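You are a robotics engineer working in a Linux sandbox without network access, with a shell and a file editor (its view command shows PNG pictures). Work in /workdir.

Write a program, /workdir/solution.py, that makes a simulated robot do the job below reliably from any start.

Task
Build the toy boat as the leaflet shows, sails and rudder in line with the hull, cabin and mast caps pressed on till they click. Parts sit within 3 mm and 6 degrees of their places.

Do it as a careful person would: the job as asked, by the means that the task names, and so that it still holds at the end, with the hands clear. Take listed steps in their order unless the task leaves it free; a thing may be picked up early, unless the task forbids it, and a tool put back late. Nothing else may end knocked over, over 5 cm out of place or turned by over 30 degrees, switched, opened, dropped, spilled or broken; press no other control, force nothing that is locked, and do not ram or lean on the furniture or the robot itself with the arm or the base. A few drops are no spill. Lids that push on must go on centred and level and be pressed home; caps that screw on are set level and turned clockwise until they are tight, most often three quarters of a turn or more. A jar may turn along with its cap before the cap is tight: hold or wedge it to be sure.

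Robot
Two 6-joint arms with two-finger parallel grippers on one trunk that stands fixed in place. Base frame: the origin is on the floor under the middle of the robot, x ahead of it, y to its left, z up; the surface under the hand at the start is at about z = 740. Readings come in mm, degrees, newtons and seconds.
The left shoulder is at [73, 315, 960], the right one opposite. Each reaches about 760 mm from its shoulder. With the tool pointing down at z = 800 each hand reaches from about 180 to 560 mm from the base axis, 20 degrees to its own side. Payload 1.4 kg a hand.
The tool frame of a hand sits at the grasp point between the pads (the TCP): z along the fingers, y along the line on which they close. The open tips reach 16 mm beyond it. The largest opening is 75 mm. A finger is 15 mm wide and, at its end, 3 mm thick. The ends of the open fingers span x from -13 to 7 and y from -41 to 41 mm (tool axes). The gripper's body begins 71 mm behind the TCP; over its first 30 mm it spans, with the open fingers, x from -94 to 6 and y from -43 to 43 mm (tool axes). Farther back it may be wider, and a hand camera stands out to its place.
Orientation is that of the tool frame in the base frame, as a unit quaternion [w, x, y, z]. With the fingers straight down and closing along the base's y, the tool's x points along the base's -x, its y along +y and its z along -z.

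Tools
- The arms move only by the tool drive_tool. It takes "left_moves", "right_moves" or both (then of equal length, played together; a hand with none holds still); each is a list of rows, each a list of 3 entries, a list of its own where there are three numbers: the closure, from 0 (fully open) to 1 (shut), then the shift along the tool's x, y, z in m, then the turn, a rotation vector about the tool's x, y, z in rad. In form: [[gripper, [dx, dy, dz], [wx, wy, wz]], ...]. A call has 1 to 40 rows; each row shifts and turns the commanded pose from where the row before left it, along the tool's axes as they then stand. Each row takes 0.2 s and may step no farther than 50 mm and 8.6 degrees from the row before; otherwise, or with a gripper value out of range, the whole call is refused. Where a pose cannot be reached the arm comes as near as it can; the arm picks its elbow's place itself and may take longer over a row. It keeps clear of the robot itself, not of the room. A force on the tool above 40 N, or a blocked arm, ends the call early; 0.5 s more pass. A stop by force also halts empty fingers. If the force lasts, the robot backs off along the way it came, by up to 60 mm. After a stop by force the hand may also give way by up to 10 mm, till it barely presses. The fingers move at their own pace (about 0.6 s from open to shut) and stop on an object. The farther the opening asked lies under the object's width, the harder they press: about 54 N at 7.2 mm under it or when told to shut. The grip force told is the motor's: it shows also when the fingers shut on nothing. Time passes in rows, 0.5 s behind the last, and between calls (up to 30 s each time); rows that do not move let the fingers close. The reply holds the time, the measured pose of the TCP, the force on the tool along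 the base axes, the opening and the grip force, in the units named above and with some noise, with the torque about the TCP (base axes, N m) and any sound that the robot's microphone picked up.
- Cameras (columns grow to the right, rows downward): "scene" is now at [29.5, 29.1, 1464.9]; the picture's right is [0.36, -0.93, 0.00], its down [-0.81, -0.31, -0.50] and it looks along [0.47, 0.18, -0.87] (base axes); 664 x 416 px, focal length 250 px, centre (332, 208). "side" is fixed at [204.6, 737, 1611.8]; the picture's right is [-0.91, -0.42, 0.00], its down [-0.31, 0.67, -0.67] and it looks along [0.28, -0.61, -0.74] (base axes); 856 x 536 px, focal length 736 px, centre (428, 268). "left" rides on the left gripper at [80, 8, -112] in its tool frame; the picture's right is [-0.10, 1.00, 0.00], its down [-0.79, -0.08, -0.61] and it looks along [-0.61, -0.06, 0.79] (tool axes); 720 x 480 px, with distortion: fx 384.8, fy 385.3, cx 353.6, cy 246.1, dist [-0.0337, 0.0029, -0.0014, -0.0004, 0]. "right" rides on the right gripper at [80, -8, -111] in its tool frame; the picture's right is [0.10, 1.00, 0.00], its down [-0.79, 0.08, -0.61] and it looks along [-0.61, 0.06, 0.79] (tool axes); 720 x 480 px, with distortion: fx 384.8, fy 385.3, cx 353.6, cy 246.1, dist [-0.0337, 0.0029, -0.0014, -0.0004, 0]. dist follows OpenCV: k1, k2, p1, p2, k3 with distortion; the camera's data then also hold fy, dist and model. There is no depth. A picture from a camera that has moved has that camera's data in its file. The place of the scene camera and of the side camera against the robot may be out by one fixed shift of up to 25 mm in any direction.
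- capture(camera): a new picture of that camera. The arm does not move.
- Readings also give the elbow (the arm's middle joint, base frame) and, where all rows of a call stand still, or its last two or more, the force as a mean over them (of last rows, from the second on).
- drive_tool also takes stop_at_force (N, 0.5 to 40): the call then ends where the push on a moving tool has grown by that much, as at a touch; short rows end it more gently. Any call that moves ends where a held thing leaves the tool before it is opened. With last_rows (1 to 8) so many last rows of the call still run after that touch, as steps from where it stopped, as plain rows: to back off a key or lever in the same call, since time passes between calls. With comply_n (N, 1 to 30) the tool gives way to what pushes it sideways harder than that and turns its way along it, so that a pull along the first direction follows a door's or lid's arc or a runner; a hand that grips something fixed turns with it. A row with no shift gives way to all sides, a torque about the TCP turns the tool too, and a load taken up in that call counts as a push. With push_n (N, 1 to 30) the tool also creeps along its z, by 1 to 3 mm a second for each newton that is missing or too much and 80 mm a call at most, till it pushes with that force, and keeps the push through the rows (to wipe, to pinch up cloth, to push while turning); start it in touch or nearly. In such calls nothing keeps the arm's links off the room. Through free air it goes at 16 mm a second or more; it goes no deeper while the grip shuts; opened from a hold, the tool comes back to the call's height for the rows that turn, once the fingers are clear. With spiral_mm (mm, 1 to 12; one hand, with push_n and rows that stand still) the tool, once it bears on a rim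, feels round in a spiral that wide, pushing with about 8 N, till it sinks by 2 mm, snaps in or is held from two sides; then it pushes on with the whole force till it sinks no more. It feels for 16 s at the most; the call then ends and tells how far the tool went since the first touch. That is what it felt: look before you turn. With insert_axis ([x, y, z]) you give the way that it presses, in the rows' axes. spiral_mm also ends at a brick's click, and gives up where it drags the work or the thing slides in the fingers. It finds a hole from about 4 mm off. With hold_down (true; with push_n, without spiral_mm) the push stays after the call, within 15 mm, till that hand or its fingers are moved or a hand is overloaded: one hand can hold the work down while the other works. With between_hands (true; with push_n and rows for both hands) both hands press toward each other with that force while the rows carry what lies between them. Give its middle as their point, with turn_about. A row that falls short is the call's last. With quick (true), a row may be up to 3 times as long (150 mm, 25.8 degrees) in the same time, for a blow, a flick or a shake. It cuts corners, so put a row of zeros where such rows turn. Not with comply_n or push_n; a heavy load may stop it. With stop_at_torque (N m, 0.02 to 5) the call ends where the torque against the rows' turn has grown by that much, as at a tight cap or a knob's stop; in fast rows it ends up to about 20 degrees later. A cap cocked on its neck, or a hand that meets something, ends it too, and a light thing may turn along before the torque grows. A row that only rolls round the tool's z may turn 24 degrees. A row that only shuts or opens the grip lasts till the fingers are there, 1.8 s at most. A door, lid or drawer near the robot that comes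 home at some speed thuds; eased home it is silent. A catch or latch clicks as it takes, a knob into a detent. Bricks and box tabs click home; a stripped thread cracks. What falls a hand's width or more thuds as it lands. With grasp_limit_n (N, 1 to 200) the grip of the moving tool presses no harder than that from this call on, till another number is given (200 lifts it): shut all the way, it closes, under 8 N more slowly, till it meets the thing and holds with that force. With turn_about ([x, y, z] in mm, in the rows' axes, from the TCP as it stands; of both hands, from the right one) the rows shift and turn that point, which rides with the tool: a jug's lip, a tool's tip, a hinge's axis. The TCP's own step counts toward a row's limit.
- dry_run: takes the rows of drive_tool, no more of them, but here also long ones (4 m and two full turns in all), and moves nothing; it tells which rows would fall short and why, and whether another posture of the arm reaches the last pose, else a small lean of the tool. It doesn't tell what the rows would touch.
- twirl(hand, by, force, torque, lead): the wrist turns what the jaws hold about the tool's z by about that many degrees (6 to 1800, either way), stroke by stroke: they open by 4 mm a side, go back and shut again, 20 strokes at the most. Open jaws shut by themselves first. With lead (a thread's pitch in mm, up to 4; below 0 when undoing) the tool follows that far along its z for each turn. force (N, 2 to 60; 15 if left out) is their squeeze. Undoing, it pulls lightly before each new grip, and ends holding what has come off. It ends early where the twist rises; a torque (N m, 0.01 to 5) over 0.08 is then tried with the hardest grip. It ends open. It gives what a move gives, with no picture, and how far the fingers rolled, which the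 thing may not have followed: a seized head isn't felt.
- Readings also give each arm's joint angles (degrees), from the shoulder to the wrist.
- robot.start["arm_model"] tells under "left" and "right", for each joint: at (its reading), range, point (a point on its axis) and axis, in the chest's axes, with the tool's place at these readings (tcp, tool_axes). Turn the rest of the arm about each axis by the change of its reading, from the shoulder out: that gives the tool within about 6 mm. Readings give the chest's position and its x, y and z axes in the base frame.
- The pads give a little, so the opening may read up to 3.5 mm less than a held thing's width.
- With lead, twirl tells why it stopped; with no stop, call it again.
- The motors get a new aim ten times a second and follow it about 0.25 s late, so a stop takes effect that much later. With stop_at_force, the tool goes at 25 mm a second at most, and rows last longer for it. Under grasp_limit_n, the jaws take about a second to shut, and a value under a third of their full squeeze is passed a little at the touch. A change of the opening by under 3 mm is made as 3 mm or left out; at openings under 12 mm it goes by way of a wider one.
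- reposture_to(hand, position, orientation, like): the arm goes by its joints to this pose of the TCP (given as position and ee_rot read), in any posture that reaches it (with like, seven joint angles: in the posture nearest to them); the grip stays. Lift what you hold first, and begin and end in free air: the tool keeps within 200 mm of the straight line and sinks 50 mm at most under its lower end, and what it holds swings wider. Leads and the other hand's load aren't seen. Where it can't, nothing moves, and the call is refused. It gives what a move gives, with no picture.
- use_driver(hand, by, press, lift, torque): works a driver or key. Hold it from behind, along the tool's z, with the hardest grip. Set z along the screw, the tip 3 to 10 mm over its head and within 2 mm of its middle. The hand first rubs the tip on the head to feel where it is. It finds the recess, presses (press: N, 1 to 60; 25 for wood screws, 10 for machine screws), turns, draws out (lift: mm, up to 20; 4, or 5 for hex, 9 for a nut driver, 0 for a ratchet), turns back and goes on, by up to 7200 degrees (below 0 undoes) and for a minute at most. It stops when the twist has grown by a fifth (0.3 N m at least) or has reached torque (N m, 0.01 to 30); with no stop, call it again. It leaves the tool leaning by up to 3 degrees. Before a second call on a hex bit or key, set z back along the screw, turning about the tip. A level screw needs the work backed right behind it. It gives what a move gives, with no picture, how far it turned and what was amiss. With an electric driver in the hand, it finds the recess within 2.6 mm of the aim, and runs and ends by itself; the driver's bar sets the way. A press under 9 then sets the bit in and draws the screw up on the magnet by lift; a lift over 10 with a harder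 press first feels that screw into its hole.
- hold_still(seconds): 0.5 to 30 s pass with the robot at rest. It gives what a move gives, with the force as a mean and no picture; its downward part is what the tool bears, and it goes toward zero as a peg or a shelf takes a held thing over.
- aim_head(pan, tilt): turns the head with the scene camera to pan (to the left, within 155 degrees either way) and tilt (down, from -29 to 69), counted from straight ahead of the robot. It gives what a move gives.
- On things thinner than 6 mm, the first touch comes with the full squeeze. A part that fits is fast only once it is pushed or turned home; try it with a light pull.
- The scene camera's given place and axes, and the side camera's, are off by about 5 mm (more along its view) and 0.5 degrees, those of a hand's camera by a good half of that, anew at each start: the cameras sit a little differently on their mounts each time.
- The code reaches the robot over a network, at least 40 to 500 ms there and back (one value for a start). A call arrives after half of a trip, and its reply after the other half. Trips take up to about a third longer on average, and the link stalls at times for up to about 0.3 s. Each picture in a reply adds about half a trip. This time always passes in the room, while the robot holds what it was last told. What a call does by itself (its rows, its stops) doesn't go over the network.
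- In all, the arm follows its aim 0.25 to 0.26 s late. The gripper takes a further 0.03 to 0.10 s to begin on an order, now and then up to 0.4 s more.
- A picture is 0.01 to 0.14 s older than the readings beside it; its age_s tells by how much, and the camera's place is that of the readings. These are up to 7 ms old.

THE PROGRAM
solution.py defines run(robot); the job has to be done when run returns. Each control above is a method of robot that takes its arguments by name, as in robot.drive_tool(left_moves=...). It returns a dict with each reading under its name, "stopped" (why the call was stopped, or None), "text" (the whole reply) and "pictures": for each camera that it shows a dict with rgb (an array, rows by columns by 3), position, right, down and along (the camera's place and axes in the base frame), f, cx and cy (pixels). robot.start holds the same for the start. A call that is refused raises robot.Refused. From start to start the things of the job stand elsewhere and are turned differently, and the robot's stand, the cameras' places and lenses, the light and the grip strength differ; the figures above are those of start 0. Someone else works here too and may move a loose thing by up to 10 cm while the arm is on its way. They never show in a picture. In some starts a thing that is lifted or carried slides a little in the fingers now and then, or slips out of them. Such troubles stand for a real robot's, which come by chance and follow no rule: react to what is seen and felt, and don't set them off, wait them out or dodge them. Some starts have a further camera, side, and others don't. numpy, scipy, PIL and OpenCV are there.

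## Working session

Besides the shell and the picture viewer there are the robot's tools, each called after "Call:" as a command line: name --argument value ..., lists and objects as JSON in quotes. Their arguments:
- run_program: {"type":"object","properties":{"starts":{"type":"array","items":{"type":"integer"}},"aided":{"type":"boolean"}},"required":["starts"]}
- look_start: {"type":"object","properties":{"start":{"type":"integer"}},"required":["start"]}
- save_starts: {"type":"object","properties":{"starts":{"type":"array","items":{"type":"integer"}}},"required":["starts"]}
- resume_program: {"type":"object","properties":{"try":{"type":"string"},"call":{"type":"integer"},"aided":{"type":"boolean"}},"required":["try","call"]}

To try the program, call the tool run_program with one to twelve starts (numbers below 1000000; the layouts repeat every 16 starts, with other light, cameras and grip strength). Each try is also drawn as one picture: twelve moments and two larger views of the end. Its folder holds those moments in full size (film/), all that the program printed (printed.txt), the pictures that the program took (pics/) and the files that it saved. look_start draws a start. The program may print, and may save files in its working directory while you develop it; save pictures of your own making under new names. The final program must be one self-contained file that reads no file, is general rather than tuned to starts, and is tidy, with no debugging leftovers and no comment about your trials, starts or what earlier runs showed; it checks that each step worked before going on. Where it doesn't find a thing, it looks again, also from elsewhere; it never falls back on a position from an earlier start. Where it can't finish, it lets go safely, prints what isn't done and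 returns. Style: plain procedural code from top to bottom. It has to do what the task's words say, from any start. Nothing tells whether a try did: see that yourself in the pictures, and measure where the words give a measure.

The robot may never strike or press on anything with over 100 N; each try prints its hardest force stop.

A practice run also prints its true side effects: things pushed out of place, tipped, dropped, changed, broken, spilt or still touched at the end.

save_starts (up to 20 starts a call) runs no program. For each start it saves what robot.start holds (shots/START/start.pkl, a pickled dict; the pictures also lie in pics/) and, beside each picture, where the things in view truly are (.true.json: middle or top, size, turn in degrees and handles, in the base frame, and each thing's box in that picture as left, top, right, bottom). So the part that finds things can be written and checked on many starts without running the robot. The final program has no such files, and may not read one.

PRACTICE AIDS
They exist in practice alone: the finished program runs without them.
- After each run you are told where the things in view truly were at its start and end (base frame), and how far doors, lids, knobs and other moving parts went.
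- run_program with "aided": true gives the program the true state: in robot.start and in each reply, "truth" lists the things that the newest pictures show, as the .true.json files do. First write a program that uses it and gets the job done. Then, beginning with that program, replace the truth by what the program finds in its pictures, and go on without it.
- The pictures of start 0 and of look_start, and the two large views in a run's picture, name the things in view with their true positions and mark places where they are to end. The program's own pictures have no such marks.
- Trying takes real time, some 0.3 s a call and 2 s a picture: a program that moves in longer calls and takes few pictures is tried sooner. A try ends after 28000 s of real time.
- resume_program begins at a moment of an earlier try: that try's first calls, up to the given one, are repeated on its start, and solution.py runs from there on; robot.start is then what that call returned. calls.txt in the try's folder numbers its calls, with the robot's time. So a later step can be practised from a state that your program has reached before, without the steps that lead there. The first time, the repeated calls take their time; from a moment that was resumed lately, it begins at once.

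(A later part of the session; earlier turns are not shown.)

```bash
cd /workdir && ls && wc -l src/*.py && cat build.sh mk.sh lg.sh sub.py && cat src/a_geom.py src/b_shapes.py
```

```text
build.sh
dev.py
lg.sh
mk.sh
mont.py
old
pics
runs
shots
show.py
solution.py
src
start0
sub.py
summ.py
t_plan.py
t_scene.py
t_way.py
tonefit.py
view
zoom.py
  134 src/a_geom.py
   85 src/b_shapes.py
  300 src/c_fit.py
  135 src/d_arm.py
  174 src/e_plan.py
  238 src/f_look.py
  225 src/g_hand.py
   96 src/h_job.py
   66 src/x_log.py
   45 src/x_probe1.py
    5 src/x_probe2.py
   29 src/x_probe3.py
   12 src/x_run.py
   68 src/xlib.py
 1612 total
#!/bin/bash
# build.sh [extra files]: solution.py from the sources, with dev files behind
cd /workdir; : > solution.py
for f in src/[a-h]_*.py "$@"; do cat $f >> solution.py; printf '\n\n' >> solution.py; done
python - <<'P'
s=open('/workdir/solution.py').read().rstrip()+'\n'; open('/workdir/solution.py','w').write(s); compile(s,'solution.py','exec')
P
#!/bin/bash
# mk.sh [state-file] [upto] [runner]
cd /workdir; echo "RESUME='${1:+$(realpath $1)}'; UPTO=${2:-99}" > /tmp/cfg.py; ./build.sh /tmp/cfg.py src/x_log.py ${3:-src/x_run.py}
#!/bin/bash
# lg.sh RUN [from-pattern] [to-pattern]
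d=$(ls -d /workdir/runs/$1* | tail -1)
sed -n "/${2:-.}/,/${3:-@@@}/p" $d/log.txt | sed 's/: the force on the tool changed.*//; s/  */ /g' | cut -c1-${W:-200}
def sub(f,a,b,n=1):
    f='/workdir/src/'+[x for x in __import__('os').listdir('/workdir/src') if x.startswith(f)][0]
    s=open(f).read(); assert a in s,(f,a); open(f,'w').write(s.replace(a,b) if n==0 else s.replace(a,b,n))
def between(f,a,b,new):
    f='/workdir/src/'+[x for x in __import__('os').listdir('/workdir/src') if x.startswith(f)][0]
    s=open(f).read(); i=s.index(a); j=s.index(b,i+1) if b else len(s); open(f,'w').write(s[:i]+new+s[j:])
import cv2
import numpy as np
from scipy.spatial.transform import Rotation


class Bag:
    """A plain record."""

    def __init__(self, **fields):
        self.__dict__.update(fields)


class Trouble(Exception):
    """A step could not be done."""


# ---------------------------------------------------------------- poses (4 x 4, in mm)

UP = np.array([0.0, 0.0, 1.0])


def unit(v):
    v = np.asarray(v, float)
    return v / np.maximum(np.linalg.norm(v, axis=-1, keepdims=True), 1e-9)


def pose(p=(0, 0, 0), R=np.eye(3)):
    T = np.tile(np.eye(4), np.broadcast_shapes(np.shape(p)[:-1], np.shape(R)[:-2]) + (1, 1))
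    T[..., :3, 3], T[..., :3, :3] = p, R
    return T


def rot(vector):
    """Rotation matrix of a rotation vector in degrees."""
    return Rotation.from_rotvec(np.radians(vector).reshape(-1, 3)).as_matrix().reshape(np.shape(vector) + (3,))


def rotvec(R):
    return np.degrees(Rotation.from_matrix(R[..., :3, :3]).as_rotvec())


def placed(x, y, z, yaw=0.0):
    return pose((x, y, z), rot((0, 0, yaw)))


def inv(T):
    return np.linalg.inv(T)


def apply(T, points):
    """Points carried by a pose, or a set of points carried by each of many poses."""
    return np.asarray(points, float) @ T[..., :3, :3].swapaxes(-1, -2) + (T[:3, 3] if T.ndim == 2 else T[..., None, :3, 3])


def twist(d):
    d = np.asarray(d, float)
    return pose(d[..., :3], rot(d[..., 3:]))


def untwist(T):
    return np.concatenate([T[..., :3, 3], rotvec(T)], -1)


def yaw_of(T):
    return np.degrees(np.arctan2(T[1, 0] - T[0, 1], T[0, 0] + T[1, 1]))


def tilt_of(T):
    return np.degrees(np.arccos(np.clip(T[2, 2], -1, 1)))


def wrap(angle, period=360.0):
    return (angle + period / 2) % period - period / 2


def grid(*axes):
    return np.stack(np.meshgrid(*axes, indexing="ij"), -1).reshape(-1, len(axes)).astype(float)


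def span(limit, step):
    return np.arange(-int(limit / step), int(limit / step) + 1) * step


# ---------------------------------------------------------------- shapes, made of convex solids


def loft(paint, rings, weight=1.0):
    """A convex solid through rings of corners. weight tells how far its outline is trusted."""
    rings = np.asarray(rings, float)
    m, k = rings.shape[:2]
    index = np.arange(m * k).reshape(m, k)
    after = np.roll(index, -1, 1)
    v = rings.reshape(-1, 3)
    quads = np.stack([index[:-1], after[:-1], after[1:], index[1:]], -1).reshape(-1, 4)
    ends = [np.cross(r - r.mean(0), np.roll(r, -1, 0) - r.mean(0)).sum(0) for r in rings[[0, -1]]]
    normal = unit(np.vstack([np.cross(v[quads[:, 2]] - v[quads[:, 0]], v[quads[:, 3]] - v[quads[:, 1]])] + ends))
    centre = np.vstack([v[quads].mean(1), rings[0].mean(0), rings[-1].mean(0)])
    normal *= np.sign(((centre - v.mean(0)) * normal).sum(1))[:, None]
    n = len(quads)
    side = np.arange(n).reshape(m - 1, k)
    around = np.stack([index, after, np.vstack([np.full(k, n), side]), np.vstack([side, np.full(k, n + 1)])], -1)
    along = np.stack([index[:-1], index[1:], side, np.roll(side, 1, 1)], -1)
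    return Bag(paint=paint, weight=weight, v=v, normal=normal, offset=(normal * centre).sum(1),
               reach=(v @ normal.T).max(0), edges=np.vstack([around.reshape(-1, 4), along.reshape(-1, 4)]),
               centre=v.mean(0), radius=np.linalg.norm(v - v.mean(0), axis=1).max())


def turned(paint, profile, x=0.0, y=0.0, weight=1.0, sides=24):
    """An upright round solid; profile lists (radius, height)."""
    a = np.arange(sides) * 2 * np.pi / sides
    grow = 2 / (1 + np.cos(np.pi / sides))
    return loft(paint, [np.c_[x + grow * r * np.cos(a), y + grow * r * np.sin(a), np.full(sides, z)]
                        for r, z in profile], weight)


def hole(radius, z, x=0.0, y=0.0, paint="dark", weight=1.0):
    return turned(paint, [(radius, z - 0.01), (radius, z + 0.02)], x, y, weight)


def plate(paint, outline, half, weight=1.0):
    """A solid with this (x, z) outline that spans y from -half to half."""
    return loft(paint, [[(x, y, z) for x, z in outline] for y in (-half, half)], weight)


def box(paint, x0, x1, half, z0, z1, weight=1.0):
    return plate(paint, [(x0, z0), (x1, z0), (x1, z1), (x0, z1)], half, weight)


def rod(paint, a, b, radius, weight=1.0):
    """A round bar between two (x, z) points."""
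    a, b = np.array([a[0], 0.0, a[1]]), np.array([b[0], 0.0, b[1]])
    t = np.arange(12)[:, None] * np.pi / 6
    ring = radius * (np.cos(t) * [0, 1, 0] + np.sin(t) * np.cross(unit(b - a), [0, 1, 0]))
    return loft(paint, [a + ring, b + ring], weight)
TONES = {  # mean brightness, red-green, green-blue; spread of brightness, of saturation, of hue
    "table": (0.0, 0.005, 0.005, 0.4, 0.025, 0.015),
    "dark": (-1.35, 0.08, 0.06, 0.55, 0.1, 0.06),
    "finger": (-1.0, 0.015, 0.015, 0.55, 0.03, 0.02),
    "wood": (0.0, 0.092, 0.122, 0.42, 0.04, 0.02),
    "brass": (-0.45, 0.13, 0.23, 0.5, 0.085, 0.055),
    "blue": (-1.0, -0.062, -0.135, 0.45, 0.07, 0.035),
    "keel": (-1.2, 0.26, 0.012, 0.45, 0.08, 0.03),
    "mast": (-0.55, 0.19, 0.148, 0.35, 0.04, 0.024),
    "rudder": (-0.75, 0.2, 0.12, 0.48, 0.055, 0.024),
    "white": (0.15, 0.023, 0.038, 0.35, 0.025, 0.014),
    "red": (-0.7, 0.46, 0.035, 0.35, 0.08, 0.03),
    "green": (-0.38, -0.15, 0.12, 0.38, 0.07, 0.03),
    "orange": (-0.15, 0.28, 0.14, 0.48, 0.085, 0.035),
    "yellow": (-0.1, 0.094, 0.28, 0.42, 0.06, 0.03),
}
PAINT = {name: i for i, name in enumerate(TONES)}
TONE_MEAN = np.array([t[:3] for t in TONES.values()])
TONE_WHITEN = np.array([rot((np.degrees(np.arctan2(t[2], t[1])), 0, 0)) / t[3:] for t in TONES.values()])

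TABLE, DECK, SOCKET_TOP = 740.0, 40.0, 66.0
RUDDER_X, BOLLARD_X, AFT_X, WELL_X, FORE_X = -137.0, -82.0, -35.0, 20.0, 75.0


def hull_shape():
    half = np.array([(-150, 32), (-120, 39), (-70, 44.5), (-10, 46), (40, 43.5), (80, 36), (115, 23), (150, 2.2)])
    xy = np.vstack([half, half[::-1] * [1, -1]])

    def ring(z, stern=-150, bow=150, beam=1.0):
        return np.c_[stern + (xy[:, 0] + 150) / 300 * (bow - stern), xy[:, 1] * beam, np.full(len(xy), z)]

    waterline = ring(12, -147, 134, 0.88)
    shape = [loft("wood", [ring(DECK - 4), ring(DECK)]), loft("blue", [waterline, ring(DECK - 4)], 0.2),
             loft("keel", [ring(0, -146, 124, 0.74), waterline], 0.2), hole(3.3, DECK, RUDDER_X),
             turned("brass", [(4.95, DECK), (4.95, 57.5), (4.1, 58.3)], BOLLARD_X)]
    for x in (AFT_X, FORE_X):
        shape += [turned("brass", [(9.95, DECK), (9.95, SOCKET_TOP - 0.8), (9.1, SOCKET_TOP)], x),
                  hole(5.25, SOCKET_TOP, x)]
    shape += [box("wood", WELL_X + x - 2, WELL_X + x + 2, 17, DECK, DECK + 5.5, 0) for x in (-20, 20)]
    return shape + [hole(12.5, DECK, WELL_X, paint="blue", weight=0.3)]


HULL = hull_shape()
BLOCK_TOP = 38.0
BLOCK = [box("wood", -78.2, 78.2, 72.6, 0, BLOCK_TOP)]
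BALLAST = [turned("brass", [(11, 0), (11.8, 0.8), (11.8, 32), (11, 32.8)])]
CAP = [turned("yellow", [(9, 0), (9, 14.9), (6.6, 18.7), (4, 20)])]
RING = [turned("orange", [(13.4 + 7.4 * np.cos(a), 7.4 + 7.4 * np.sin(a)) for a in np.radians(range(-90, 91, 30))])]
MAST = [turned("mast", [(4.85, 0), (4.85, 140.4)]), turned("brass", [(2.9, 140.4), (2.9, 149), (2, 150)])]
RUDDER = [box("rudder", -39, 11, 5.8, 0, 15.4), rod("rudder", (11, 10.3), (29, 10.3), 3.1),
          plate("rudder", [(-20, 0), (-38, 0), (-46, -34), (-22, -34)], 2.2),
          turned("brass", [(2, -20), (2.9, -19), (2.9, 0)])]
CABIN = [box("white", -25, 25, 20.7, 0, 17.3),
         loft("green", [[(x * (25.7 - e), y * (21.5 - e), z) for x, y in ((-1, -1), (1, -1), (1, 1), (-1, 1))]
                        for e, z in ((0, 17.3), (0, 20.6), (1.2, 21.8))])]
CABIN += [plate("dark", [(x + 3.7 * np.cos(a), 9.2 + 3.7 * np.sin(a)) for a in np.radians(range(0, 360, 30))], 21.1, 0.5)
          for x in (-13, 0, 13)]


def sail_shape(paint):
    return [turned("wood", [(8.1, 0), (8.1, 107.2), (7.3, 108)]), hole(5.45, 108), rod("wood", (-7, 4), (-90, 4), 2.3),
            rod("wood", (-7, 89.7), (-53, 106.9), 2.1), plate(paint, [(-7, 4), (-89, 4), (-51.4, 106.3), (-7, 89.7)], 0.5)]


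def finger_shape(sign, carries_bar):
    """One finger in the tool's axes, with its pad in the plane y = 0."""
    cuts = [(16.5, 5.7, -4.8, 0.1, 2.8), (3.9, 5.8, -16.9, 0.1, 5.1), (-8, 5.9, -27, 0.7, 7.2), (-45.7, 6.2, -61.4, 3.1, 21.9),
            (-66, 6.2, -80, 3.1, 21.9)]
    rings = [[(near, sign * inner, z), (near, sign * outer, z), (far, sign * max(inner + 1, 1.4 + 0.3 * outer), z),
              (far, sign * inner, z)] for z, near, far, inner, outer in cuts]
    shape = [loft("finger", rings[i:i + 2], float(i < 3)) for i in range(4)]
    if carries_bar:
        shape.append(loft("finger", [[(7, -sign * 36, z), (7, sign * 22, z), (-20, sign * 22, z), (-20, -sign * 36, z)]
                                     for z in (-58, -72)], 0))
    return shape


PALM = [box("finger", -94, 7, 43, -101, -69, 0), turned("finger", [(34, -200), (34, -101)], -44, weight=0, sides=8)]
CAMERA = [plate("finger", [(90.3, -103.6), (69.7, -119.4), (84.3, -138.4), (104.9, -122.6)], 22, 0),
          box("finger", -10, 75, 13, -133, -118, 0)]
WRIST = [box("finger", -42, 42, 46, -105, 42, 0)]
FOREARM = [plate("white", [(-45, -45), (40, -45), (245, 20), (245, 102), (20, 102), (-45, 45)], 48, 0)]
UPPER_ARM = [box("white", -48, 48, 55, -110, 264, 0)]
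ROOM = [box("table", 738, 1500, 1500, TABLE, 2000, 0), box("table", -500, 175, 1500, 0, 930, 0),
        box("table", -100, 70, 70, 0, 1600, 0)]
```

```bash
cd /workdir && cat src/c_fit.py src/d_arm.py
```

```text
# ---------------------------------------------------------------- frames, and how well they are known

BELIEF = Bag(frames=[], cover=np.zeros((0, 0)))


def frame(T, parent=None, shape=None, name=""):
    """A pose relative to a parent, which may carry a shape. Pictures correct it once it is loosened."""
    return Bag(T=T.copy(), parent=parent, shape=shape, name=name, slots=None, pivot=np.eye(4))


def stir(f, mm, degrees):
    """A frame may have moved by about so much, along and about the axes of its pivot."""
    BELIEF.cover[f.slots, f.slots] += np.r_[np.broadcast_to(mm, 3), np.broadcast_to(degrees, 3)] ** 2.0


def fade(f, share):
    BELIEF.cover[f.slots] *= share
    BELIEF.cover[:, f.slots] *= share


def loosen(f, mm, degrees, pivot=np.eye(4)):
    """Forget what was known of a frame, but that it is within about so much of where it is now, in the pivot's axes."""
    if f.slots is None:
        f.slots = len(BELIEF.cover) + np.arange(6)
        BELIEF.frames.append(f)
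        BELIEF.cover = np.pad(BELIEF.cover, (0, 6))
    f.pivot = pivot
    fade(f, 0)
    stir(f, mm, degrees)
    return f


def remember():
    return [f.T for f in BELIEF.frames], BELIEF.cover.copy()


def recall(memory):
    for f, T in zip(BELIEF.frames, memory[0]):
        f.T = T
    n = len(memory[1])
    BELIEF.cover[:n], BELIEF.cover[:, :n] = 0, 0
    BELIEF.cover[:n, :n] = memory[1]


def world(f):
    return f.T if f.parent is None else world(f.parent) @ f.T


def lineage(f):
    return [] if f is None else [f] + lineage(f.parent)


def correct(poses, error):
    for f, T, move in zip(BELIEF.frames, poses, twist(error.reshape(-1, 6))):
        f.T = T @ f.pivot @ move @ inv(f.pivot)


def influence(f, other):
    """How the errors of all frames shift and turn a frame against another one, in the frame's own axes."""
    G, back = np.zeros((6, len(BELIEF.cover))), inv(world(f))
    for sign, chain in ((1, lineage(f)), (-1, lineage(other))):
        for link in chain:
            if link.slots is not None:
                T = back @ world(link) @ link.pivot
                G[:3, link.slots[:3]] += sign * T[:3, :3]
                G[3:, link.slots[3:]] += sign * T[:3, :3]
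                G[:3, link.slots[3:]] += sign * np.radians(np.cross(T[:3, 3], T[:3, :3].T)).T
    return G


def doubt(f, other=None):
    """The spread of a frame's place (mm) and turn (degrees) against another one, along its own axes."""
    G = influence(f, other)
    return np.sqrt(np.maximum(np.diag(G @ BELIEF.cover @ G.T), 0))


# ---------------------------------------------------------------- fitting shapes to pictures

MODEL_ERROR = np.array([0.12, 0.12, 0.15, 0.12, 0.12, 0.12])


def to_pixels(view, xy):
    """From points on the camera's plane z = 1 to pixels, with the lens's distortion."""
    k1, k2, p1, p2, k3 = view.dist
    x, y = xy[..., 0], xy[..., 1]
    r2 = np.minimum(x * x + y * y, 2.5)
    k = 1 + r2 * (k1 + r2 * (k2 + r2 * k3))
    return np.stack([view.cx + view.fx * (x * k + 2 * p1 * x * y + p2 * (r2 + 2 * x * x)),
                     view.cy + view.fy * (y * k + p1 * (r2 + 2 * y * y) + 2 * p2 * x * y)], -1)


def to_plane(view, pixels):
    K = np.array([[view.fx, 0, view.cx], [0, view.fy, view.cy], [0, 0, 1]])
    return cv2.undistortPoints(np.asarray(pixels, float).reshape(-1, 1, 2), K, view.dist).reshape(-1, 2)


def project(view, points):
    p = apply(inv(world(view.eye)), points)
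    return to_pixels(view, p[..., :2] / np.maximum(p[..., 2:], 1.0))


def inside(view, pixels, margin=2):
    h, w = view.rgb.shape[:2]
    return ((pixels >= margin) & (pixels <= np.array([w, h]) - 1 - margin)).all(-1)


def sample(image, pixels):
    flat = pixels.reshape(-1, 2).astype(np.float32)
    flat = np.vstack([flat, np.zeros((-len(flat) % 1000, 2), np.float32)]).reshape(-1, 1000, 2)
    out = cv2.remap(image, flat, None, cv2.INTER_LINEAR, borderMode=cv2.BORDER_REPLICATE)
    return out.reshape(-1, *image.shape[2:])[:pixels.size // 2].reshape(pixels.shape[:-1] + image.shape[2:])


def cast(view, bodies, xy):
    """For each ray of the camera, the depth, paint and owner (index in bodies) of the first solid hit."""
    rays = np.c_[xy, np.ones(len(xy))]
    depth, paint, owner = np.full(len(xy), np.inf), np.zeros(len(xy), int), np.full(len(xy), -1)
    eye = world(view.eye)
    for i, body in enumerate(bodies):
        T = inv(world(body)) @ eye
        origin, d = T[:3, 3], rays @ T[:3, :3].T
        ways = unit(d)
        for s in body.shape:
            c = s.centre - origin
            near = np.flatnonzero(ways @ c > np.sqrt(c @ c - s.radius ** 2) if c @ c > s.radius ** 2 else depth)
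            if len(near) == 0:
                continue
            slope = d[near] @ s.normal.T
            t = (s.reach - s.normal @ origin) / np.where(np.abs(slope) < 1e-9, 1e-9, slope)
            enter = np.where(slope < 0, t, -np.inf).max(1)
            hit = (enter < np.where(slope >= 0, t, np.inf).min(1)) & (enter > 0) & (enter < depth[near])
            depth[near[hit]], paint[near[hit]], owner[near[hit]] = enter[hit], PAINT[s.paint], i
    return depth, paint, owner


def outline(view, body, bodies, spacing=4.0):
    """Points on the visible outline of a body's solids, with the paints expected on either side."""
    T = inv(world(view.eye)) @ world(body)
    origin = inv(T)[:3, 3]
    found = []
    for number, s in enumerate(body.shape):
        if not s.weight:
            continue
        front = s.normal @ origin > s.offset
        e = s.edges[front[s.edges[:, 2]] != front[s.edges[:, 3]]]
        v = apply(T, s.v)
        e = e[(v[e[:, 0], 2] > 15) & (v[e[:, 1], 2] > 15)]
        if len(e) == 0:
            continue
        xy = v[:, :2] / np.maximum(v[:, 2:], 15)
        way = xy[e[:, 1]] - xy[e[:, 0]]
        length = np.minimum(np.linalg.norm(way, axis=1) * view.fx, 1500)
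        total = np.cumsum(length)
        at = np.arange(spacing / 2, total[-1], spacing)
        k = np.searchsorted(total, at)
        t = 1 - (total[k] - at) / length[k]
        normal = unit(way[k] @ [[0, 1], [-1, 0]])
        normal *= np.sign(((xy[e[k, 0]] - xy.mean(0)) * normal).sum(1))[:, None]
        found.append(np.c_[s.v[e[k, 0]] * (1 - t[:, None]) + s.v[e[k, 1]] * t[:, None], normal,
                           np.tile([PAINT[s.paint], s.weight, number], (len(k), 1)), e[k, :2], t])
    rows = np.vstack(found) if found else np.zeros((0, 11))
    p = apply(T, rows[:, :3])
    xy = p[:, :2] / p[:, 2:]
    keep = inside(view, to_pixels(view, xy), 4)
    rows, p, xy = rows[keep], p[keep], xy[keep]
    step = rows[:, 3:5] / view.fx
    depth, paint, owner = (a.reshape(4, -1) for a in
                           cast(view, bodies, np.vstack([xy + k * step for k in (-0.15, 0.7, -2.0, 2.5)])))
    me = [b is body for b in bodies].index(True)
    keep = ((paint[0] == rows[:, 5]) & (owner[0] == me) & (depth[0] > p[:, 2] - 6) & (depth[1] > p[:, 2] - 3)
            & (paint[2] == paint[0]) & (paint[3] == paint[1]) & (paint[0] != paint[1]))
    rows = rows[keep]
    return Bag(view=view, body=body, point=rows[:, :3], normal=rows[:, 3:5], xy=xy[keep], weight=rows[:, 6],
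               inner=paint[0, keep], outer=paint[1, keep], source=rows[:, 7:])


def tones(rgb):
    """Brightness (log) and two hue coordinates of colours that are scaled so that the table is 1."""
    total = rgb.sum(-1) + 0.24
    return np.stack([np.log(total / 3), (rgb[..., 0] - rgb[..., 1]) / total, (rgb[..., 1] - rgb[..., 2]) / total], -1)


def unlike(tone, paint):
    """Squared distance of tones from those of a paint, in its own spreads."""
    return ((((tone - TONE_MEAN[paint])[..., None, :] @ TONE_WHITEN[paint])[..., 0, :]) ** 2).sum(-1)


def edge_scores(o, reach):
    """How well each place along the normals of an outline looks like the edge that is expected."""
    s = np.arange(-reach - 4, reach + 4.01, 0.5)
    line = o.xy[:, None] + s[:, None] * o.normal[:, None] / o.view.fx
    across = (o.normal @ [[0, 1], [-1, 0]])[:, None] / o.view.fx
    rgb = sum(sample(o.view.rgb, to_pixels(o.view, line + k * across)) for k in (-1, 0, 1)) / 3
    inner, outer = (rgb[:, 3:-13] + rgb[:, 4:-12]) / 2, (rgb[:, 12:-4] + rgb[:, 13:-3]) / 2
    slope = np.linalg.norm(rgb[:, 9:-7] + rgb[:, 10:-6] - rgb[:, 7:-9] - rgb[:, 6:-10], axis=-1) / 2
    a, b = tones(inner), tones(outer)
    A, B = o.inner[:, None], o.outer[:, None]
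    aa, bb = unlike(a, A), unlike(b, B)
    order = unlike(b, A) - aa + unlike(a, B) - bb
    fits = 1 / (1 + (aa / 10) ** 2) / np.where(B == 0, 1 + np.minimum(bb / 20, 1.5), 1 + (bb / 10) ** 2)
    level = (inner + outer).mean(-1) / 2 + 0.3
    return s[8:-8], slope, fits * np.clip(0.4 + order / 10, 0, 1) * np.tanh(slope / level / 0.15)


def find_edges(o, reach):
    """Pick the edge for each point of an outline: its offset in pixels and how sure it is."""
    s, slope, score = edge_scores(o, reach)
    peak = (slope[:, 1:-1] >= slope[:, :-2]) & (slope[:, 1:-1] > slope[:, 2:])
    rank = peak * score[:, 1:-1] * np.sqrt(slope[:, 1:-1]) * np.exp(-0.7 * (s[1:-1] / reach) ** 2)
    k, i = rank.argmax(1) + 1, np.arange(len(rank))
    a, b, c = slope[i, k - 1], slope[i, k], slope[i, k + 1]
    o.shift = s[k] + 0.25 * np.clip((c - a) / np.maximum(2 * b - a - c, 1e-6), -1, 1)
    o.sure = score[i, k] * (rank.max(1) > 0)
    o.goal = (o.xy * o.normal).sum(1) + o.shift / o.view.fx


def residuals(o):
    """Pixel distances of an outline's points from their edges, and how a move of the body changes them."""
    T = inv(world(o.view.eye)) @ world(o.body)
    p = apply(T, o.point)
    along = (p[:, :2] * o.normal).sum(1) / p[:, 2]
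    g = (np.c_[o.normal, -along] * o.view.fx / p[:, 2:]) @ T[:3, :3]
    return (along - o.goal) * o.view.fx, np.c_[g, np.radians(np.cross(o.point, g))]


def fit(jobs, reaches=(10, 6, 3, 2)):
    """Correct the frames till the outlines of the bodies lie on the edges in the pictures.

    Each job is (view, bodies to fit, all bodies that may show). Returns the outlines.
    """
    before, P = remember()
    error, seen = np.zeros(len(P)), []
    for reach in reaches:
        lines = [outline(view, body, shown, 3.0 if reach < 5 else 5.0) for view, fitted, shown in jobs for body in fitted]
        seen = [o for o in lines if len(o.point)]
        if not seen:
            return seen
        for o in seen:
            find_edges(o, reach)
        G = np.vstack([influence(o.body, o.view.eye) for o in seen])
        for scale in np.array([0.6, 0.35, 0.2, 0.15]) * reach + 0.3:
            H, b = np.zeros((len(G), len(G))), np.zeros(len(G))
            for i, o in enumerate(seen):
                o.miss, J = residuals(o)
                w = o.weight * o.sure / (1 + (o.miss / scale) ** 2) ** 2 / (scale + 0.4) ** 2
                own, k = J.T @ (J * w[:, None]), slice(6 * i, 6 * i + 6)
                damp = np.linalg.inv(np.eye(6) + own * MODEL_ERROR ** 2)
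                H[k, k], b[k] = damp @ own, damp @ J.T @ (o.miss * w)
            gain = P @ G.T @ np.linalg.inv(np.eye(len(G)) + H @ G @ P @ G.T)
            error = gain @ (H @ G @ error - b)
            correct(before, error)
    P = P - gain @ H @ G @ P
    BELIEF.cover = (P + P.T) / 2
    return seen


def support(lines, bodies):
    """How many of the bodies' outline points lie on an edge, and their share of those in view."""
    mine = [o for o in lines if o.body in bodies]
    good = sum(o.weight @ ((np.abs(o.miss) < 1.2) & (o.sure > 0.12)) for o in mine)
    return good, good / max(sum(o.weight.sum() for o in mine), 1)


def likeness(view, paint):
    """A picture of how much each pixel looks like a paint rather than like the table or the fingers."""
    if paint not in view.maps:
        if "tone" not in view.maps:
            view.maps["tone"] = tones(cv2.GaussianBlur(view.rgb, (0, 0), 0.8))
            view.maps["plain"] = np.minimum(*(unlike(view.maps["tone"], PAINT[p]) for p in ("table", "finger")))
        d = unlike(view.maps["tone"], paint)
        view.maps[paint] = (np.clip(0.5 + (view.maps["plain"] - d) / 8, 0, 1) / (1 + (d / 14) ** 2)).astype(np.float32)
    return view.maps[paint]


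def rate(view, bodies, shown, moves, gap=3.0):
    """How well the bodies' colours match the picture after each of these moves (in the camera's frame)."""
    score, count = np.zeros(len(moves)), 0
    for body in bodies:
        o = outline(view, body, shown, 4.0)
        p = apply(inv(world(view.eye)) @ world(body), o.point)
        step = np.c_[o.normal, np.zeros(len(p))] * p[:, 2:] * gap / view.fx
        thin = np.arange(len(p)) % (1 + len(p) // 150) == 0
        for paint in set(o.inner) - {PAINT["dark"]}:
            k = thin & (o.inner == paint)
            if not k.any():
                continue
            for sign in (-1, 1):
                q = (p[k] + sign * step[k]) @ moves[:, :3, :3].transpose(0, 2, 1) + moves[:, None, :3, 3]
                pixels = to_pixels(view, q[..., :2] / np.maximum(q[..., 2:], 1))
                score -= sign * (sample(likeness(view, paint), pixels) * inside(view, pixels)).sum(1)
            count += k.sum()
    return score / max(count, 1)


def turn_roughly(view, bodies, shown, degrees):
    """Turn a camera that may be out by so many degrees till the bodies lie on their colours."""
    turns = grid([0], [0], [0], span(degrees, 0.8), span(degrees, 0.8), span(degrees, 3.0))
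    best = -turns[rate(view, bodies, shown, twist(turns), 4.0).argmax()]
    G, (poses, P) = influence(view.eye, None), remember()
    correct(poses, P @ G.T @ np.linalg.solve(G @ P @ G.T + np.diag([9, 9, 9, 0.1, 0.1, 0.5]), best))
# ---------------------------------------------------------------- the arms

LOW, HIGH = np.array([-145, -80, 30, -82, 12, -114.0]), np.array([160, 110, 168, 82, 168, 114.0])
LINKS = np.array([(0, 0, 0), (20, 0, 0), (0, 0, 264), (245, 0, 60), (0, 0, -74), (0, 0, 0)], float)
ZERO = np.array([0, 0, 90, 90, 90, 0.0])
DOWN = np.diag([-1.0, 1.0, -1.0])
FLANGE = pose(DOWN @ (44, 0, 166.3), DOWN)
WIDE = 75.0


def make_arm(robot, name, side):
    """An arm as a chain of frames, with one for each error that lies between its readings and the truth."""
    arm = Bag(name=name, side=side, closure=0.0, held=None, joints=[], slacks=[], balance=130.0,
              axes=np.array([(0, 0, -side), (0, 1, 0), (0, 1, 0), (0, 1, 0), (side, 0, 0), (0, 0, side)], float),
              stand=pose(np.round(robot.start["chest position"], -1) + (60, side * 300, 0)))
    arm.base = link = loosen(frame(arm.stand), 8, 0.7)
    for axis, spread in zip(arm.axes, (1, 1.5, 1.5, 3, 3, 3)):
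        arm.joints.append(frame(pose(), link))
        link = loosen(frame(pose(), arm.joints[-1]), 0, np.abs(axis) * spread)
        arm.slacks.append(link)
    arm.tool = loosen(frame(FLANGE, link), 0.8, 0.15)
    arm.fingers = [frame(pose(), arm.tool, finger_shape(sign, sign == side), "finger") for sign in (1, -1)]
    arm.hand = arm.fingers + [frame(pose(), arm.tool, PALM, "palm")]
    arm.limbs = [frame(pose(), parent, shape, "limb") for parent, shape in
                 ((arm.tool, CAMERA), (arm.slacks[3], WRIST), (arm.slacks[2], FOREARM), (arm.slacks[1], UPPER_ARM))]
    take_readings(arm, robot.start)
    camera = camera_pose(robot.start["pictures"][name])
    arm.mount = pose((80, side * 7.9, -111.5), (inv(arm.reading) @ camera)[:3, :3])
    arm.skew = pose((arm.reading @ arm.mount - camera)[:3, 3])
    arm.eye = loosen(frame(arm.mount, arm.tool), 2.5, 0.2)
    return arm


def camera_pose(picture):
    axes = np.stack([picture["right"], picture["down"], picture["along"]], 1)
    return pose(picture["position"], Rotation.from_matrix(axes).as_matrix())


def take_readings(arm, reply):
    w, x, y, z = reply[arm.name + "_ee_rot"]
    set_reading(arm, pose(reply[arm.name + "_position"], Rotation.from_quat([x, y, z, w]).as_matrix()))
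    arm.opening, arm.force = reply[arm.name + "_opening"], np.array(reply[arm.name + "_contact_force"])
    for finger, sign in zip(arm.fingers, (1, -1)):
        finger.T = pose((0, sign * arm.opening / 2, 0))


def set_reading(arm, T):
    arm.reading, arm.q = T, solve(arm, inv(arm.stand) @ T)
    for joint, step in zip(arm.joints, steps(arm, arm.q)):
        joint.T = step


def steps(arm, q):
    return pose(LINKS, rot((q - ZERO)[..., None] * arm.axes))


def chain(arm, q, true=True):
    """The poses of the six joints and of the tool at these joint readings: truly, or as they would be read."""
    T, poses, step = arm.base.T if true else arm.stand, [], steps(arm, q)
    for i, slack in enumerate(arm.slacks):
        T = T @ step[..., i, :, :] @ (slack.T if true else pose())
        poses.append(T)
    return np.stack(poses + [T @ (arm.tool.T if true else FLANGE)], -3)


def solve(arm, T):
    """Joint angles for tool poses against the arm's stand; beyond its reach the elbow comes out straight."""
    mirror = np.diag([1.0, -arm.side, 1.0, 1.0])
    T = mirror @ T @ inv(FLANGE) @ mirror
    first = np.arctan2(T[..., 1, 3], T[..., 0, 3])
    R = rot(np.degrees(first)[..., None] * -UP) @ T[..., :3, :3]
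    lean = np.arctan2(R[..., 0, 2], R[..., 2, 2])
    x, z = np.hypot(T[..., 0, 3], T[..., 1, 3]) + 74 * np.sin(lean) - 20, T[..., 2, 3] + 74 * np.cos(lean)
    upper, fore = 264, np.hypot(245, 60)
    bend = np.arccos(np.clip((x * x + z * z - upper ** 2 - fore ** 2) / (2 * upper * fore), -1, 1))
    second = np.arctan2(x, z) - np.arctan2(fore * np.sin(bend), upper + fore * np.cos(bend))
    third = bend + np.arctan2(60, 245)
    return np.degrees(np.stack([first, second, third, lean + np.pi - second - third,
                                np.arccos(np.clip(-R[..., 1, 2], -1, 1)), -np.arctan2(R[..., 1, 0], R[..., 1, 1])], -1))


def joints_for(arm, T):
    """The joint readings at which the tool truly has these poses."""
    slack = np.array([rotvec(f.T) @ axis for f, axis in zip(arm.slacks, arm.axes)])
    return solve(arm, inv(arm.base.T) @ T @ inv(arm.tool.T) @ FLANGE) - slack


def leeway(q):
    """By how many degrees the tightest joint stays inside its range."""
    return np.minimum(q - LOW, HIGH - q).min(-1)


def aimed(p, heading, pitch=0.0):
    """A tool pose: the fingers point down, leaning by pitch toward the heading, and close across it."""
    R = rot(np.multiply.outer(heading, UP)) @ rot(np.multiply.outer(pitch, (0, -1.0, 0))) @ DOWN
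    return pose(p, R)


def rows_through(arm, poses):
    """Rows that take the tool from the first of these poses through the others."""
    moves = untwist(inv(poses[:-1]) @ poses[1:])
    return [[arm.closure, (d[:3] / 1000).tolist(), np.radians(d[3:]).tolist()] for d in moves]


def still(arm, count):
    return [[arm.closure, [0, 0, 0], [0, 0, 0]]] * count


def apart(A, B):
    """How far two poses differ, in mm, with a degree counted as 2 mm."""
    return np.linalg.norm(untwist(inv(A) @ B) * (1, 1, 1, 2, 2, 2), axis=-1)


def shake(arm, moved):
    """The play in the joints settles anew with every move."""
    share = np.exp(-moved / 80) * (0.85 if moved > 0.7 else 0.99)
    arm.tool.T = FLANGE @ twist(share * untwist(inv(FLANGE) @ arm.tool.T))
    fade(arm.tool, share)
    stir(arm.tool, 0.8 * np.sqrt(1 - share ** 2), 0.15 * np.sqrt(1 - share ** 2))


def drive(cell, moves, **options):
    """Play rows on one or both arms and take in the readings."""
    count = max(len(rows) for rows in moves.values())
    for first in range(0, count, 40):
        reply = cell.robot.drive_tool(**{arm.name + "_moves": (rows + still(arm, count - len(rows)))[first:first + 40]
                                         for arm, rows in moves.items()}, **options)
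        cell.clicked |= "snap" in reply["text"] or "click" in reply["text"]
        for arm in cell.arms:
            before = arm.reading
            take_readings(arm, reply)
            shake(arm, apart(before, arm.reading))
        if reply["stopped"]:
            break
    return reply
```

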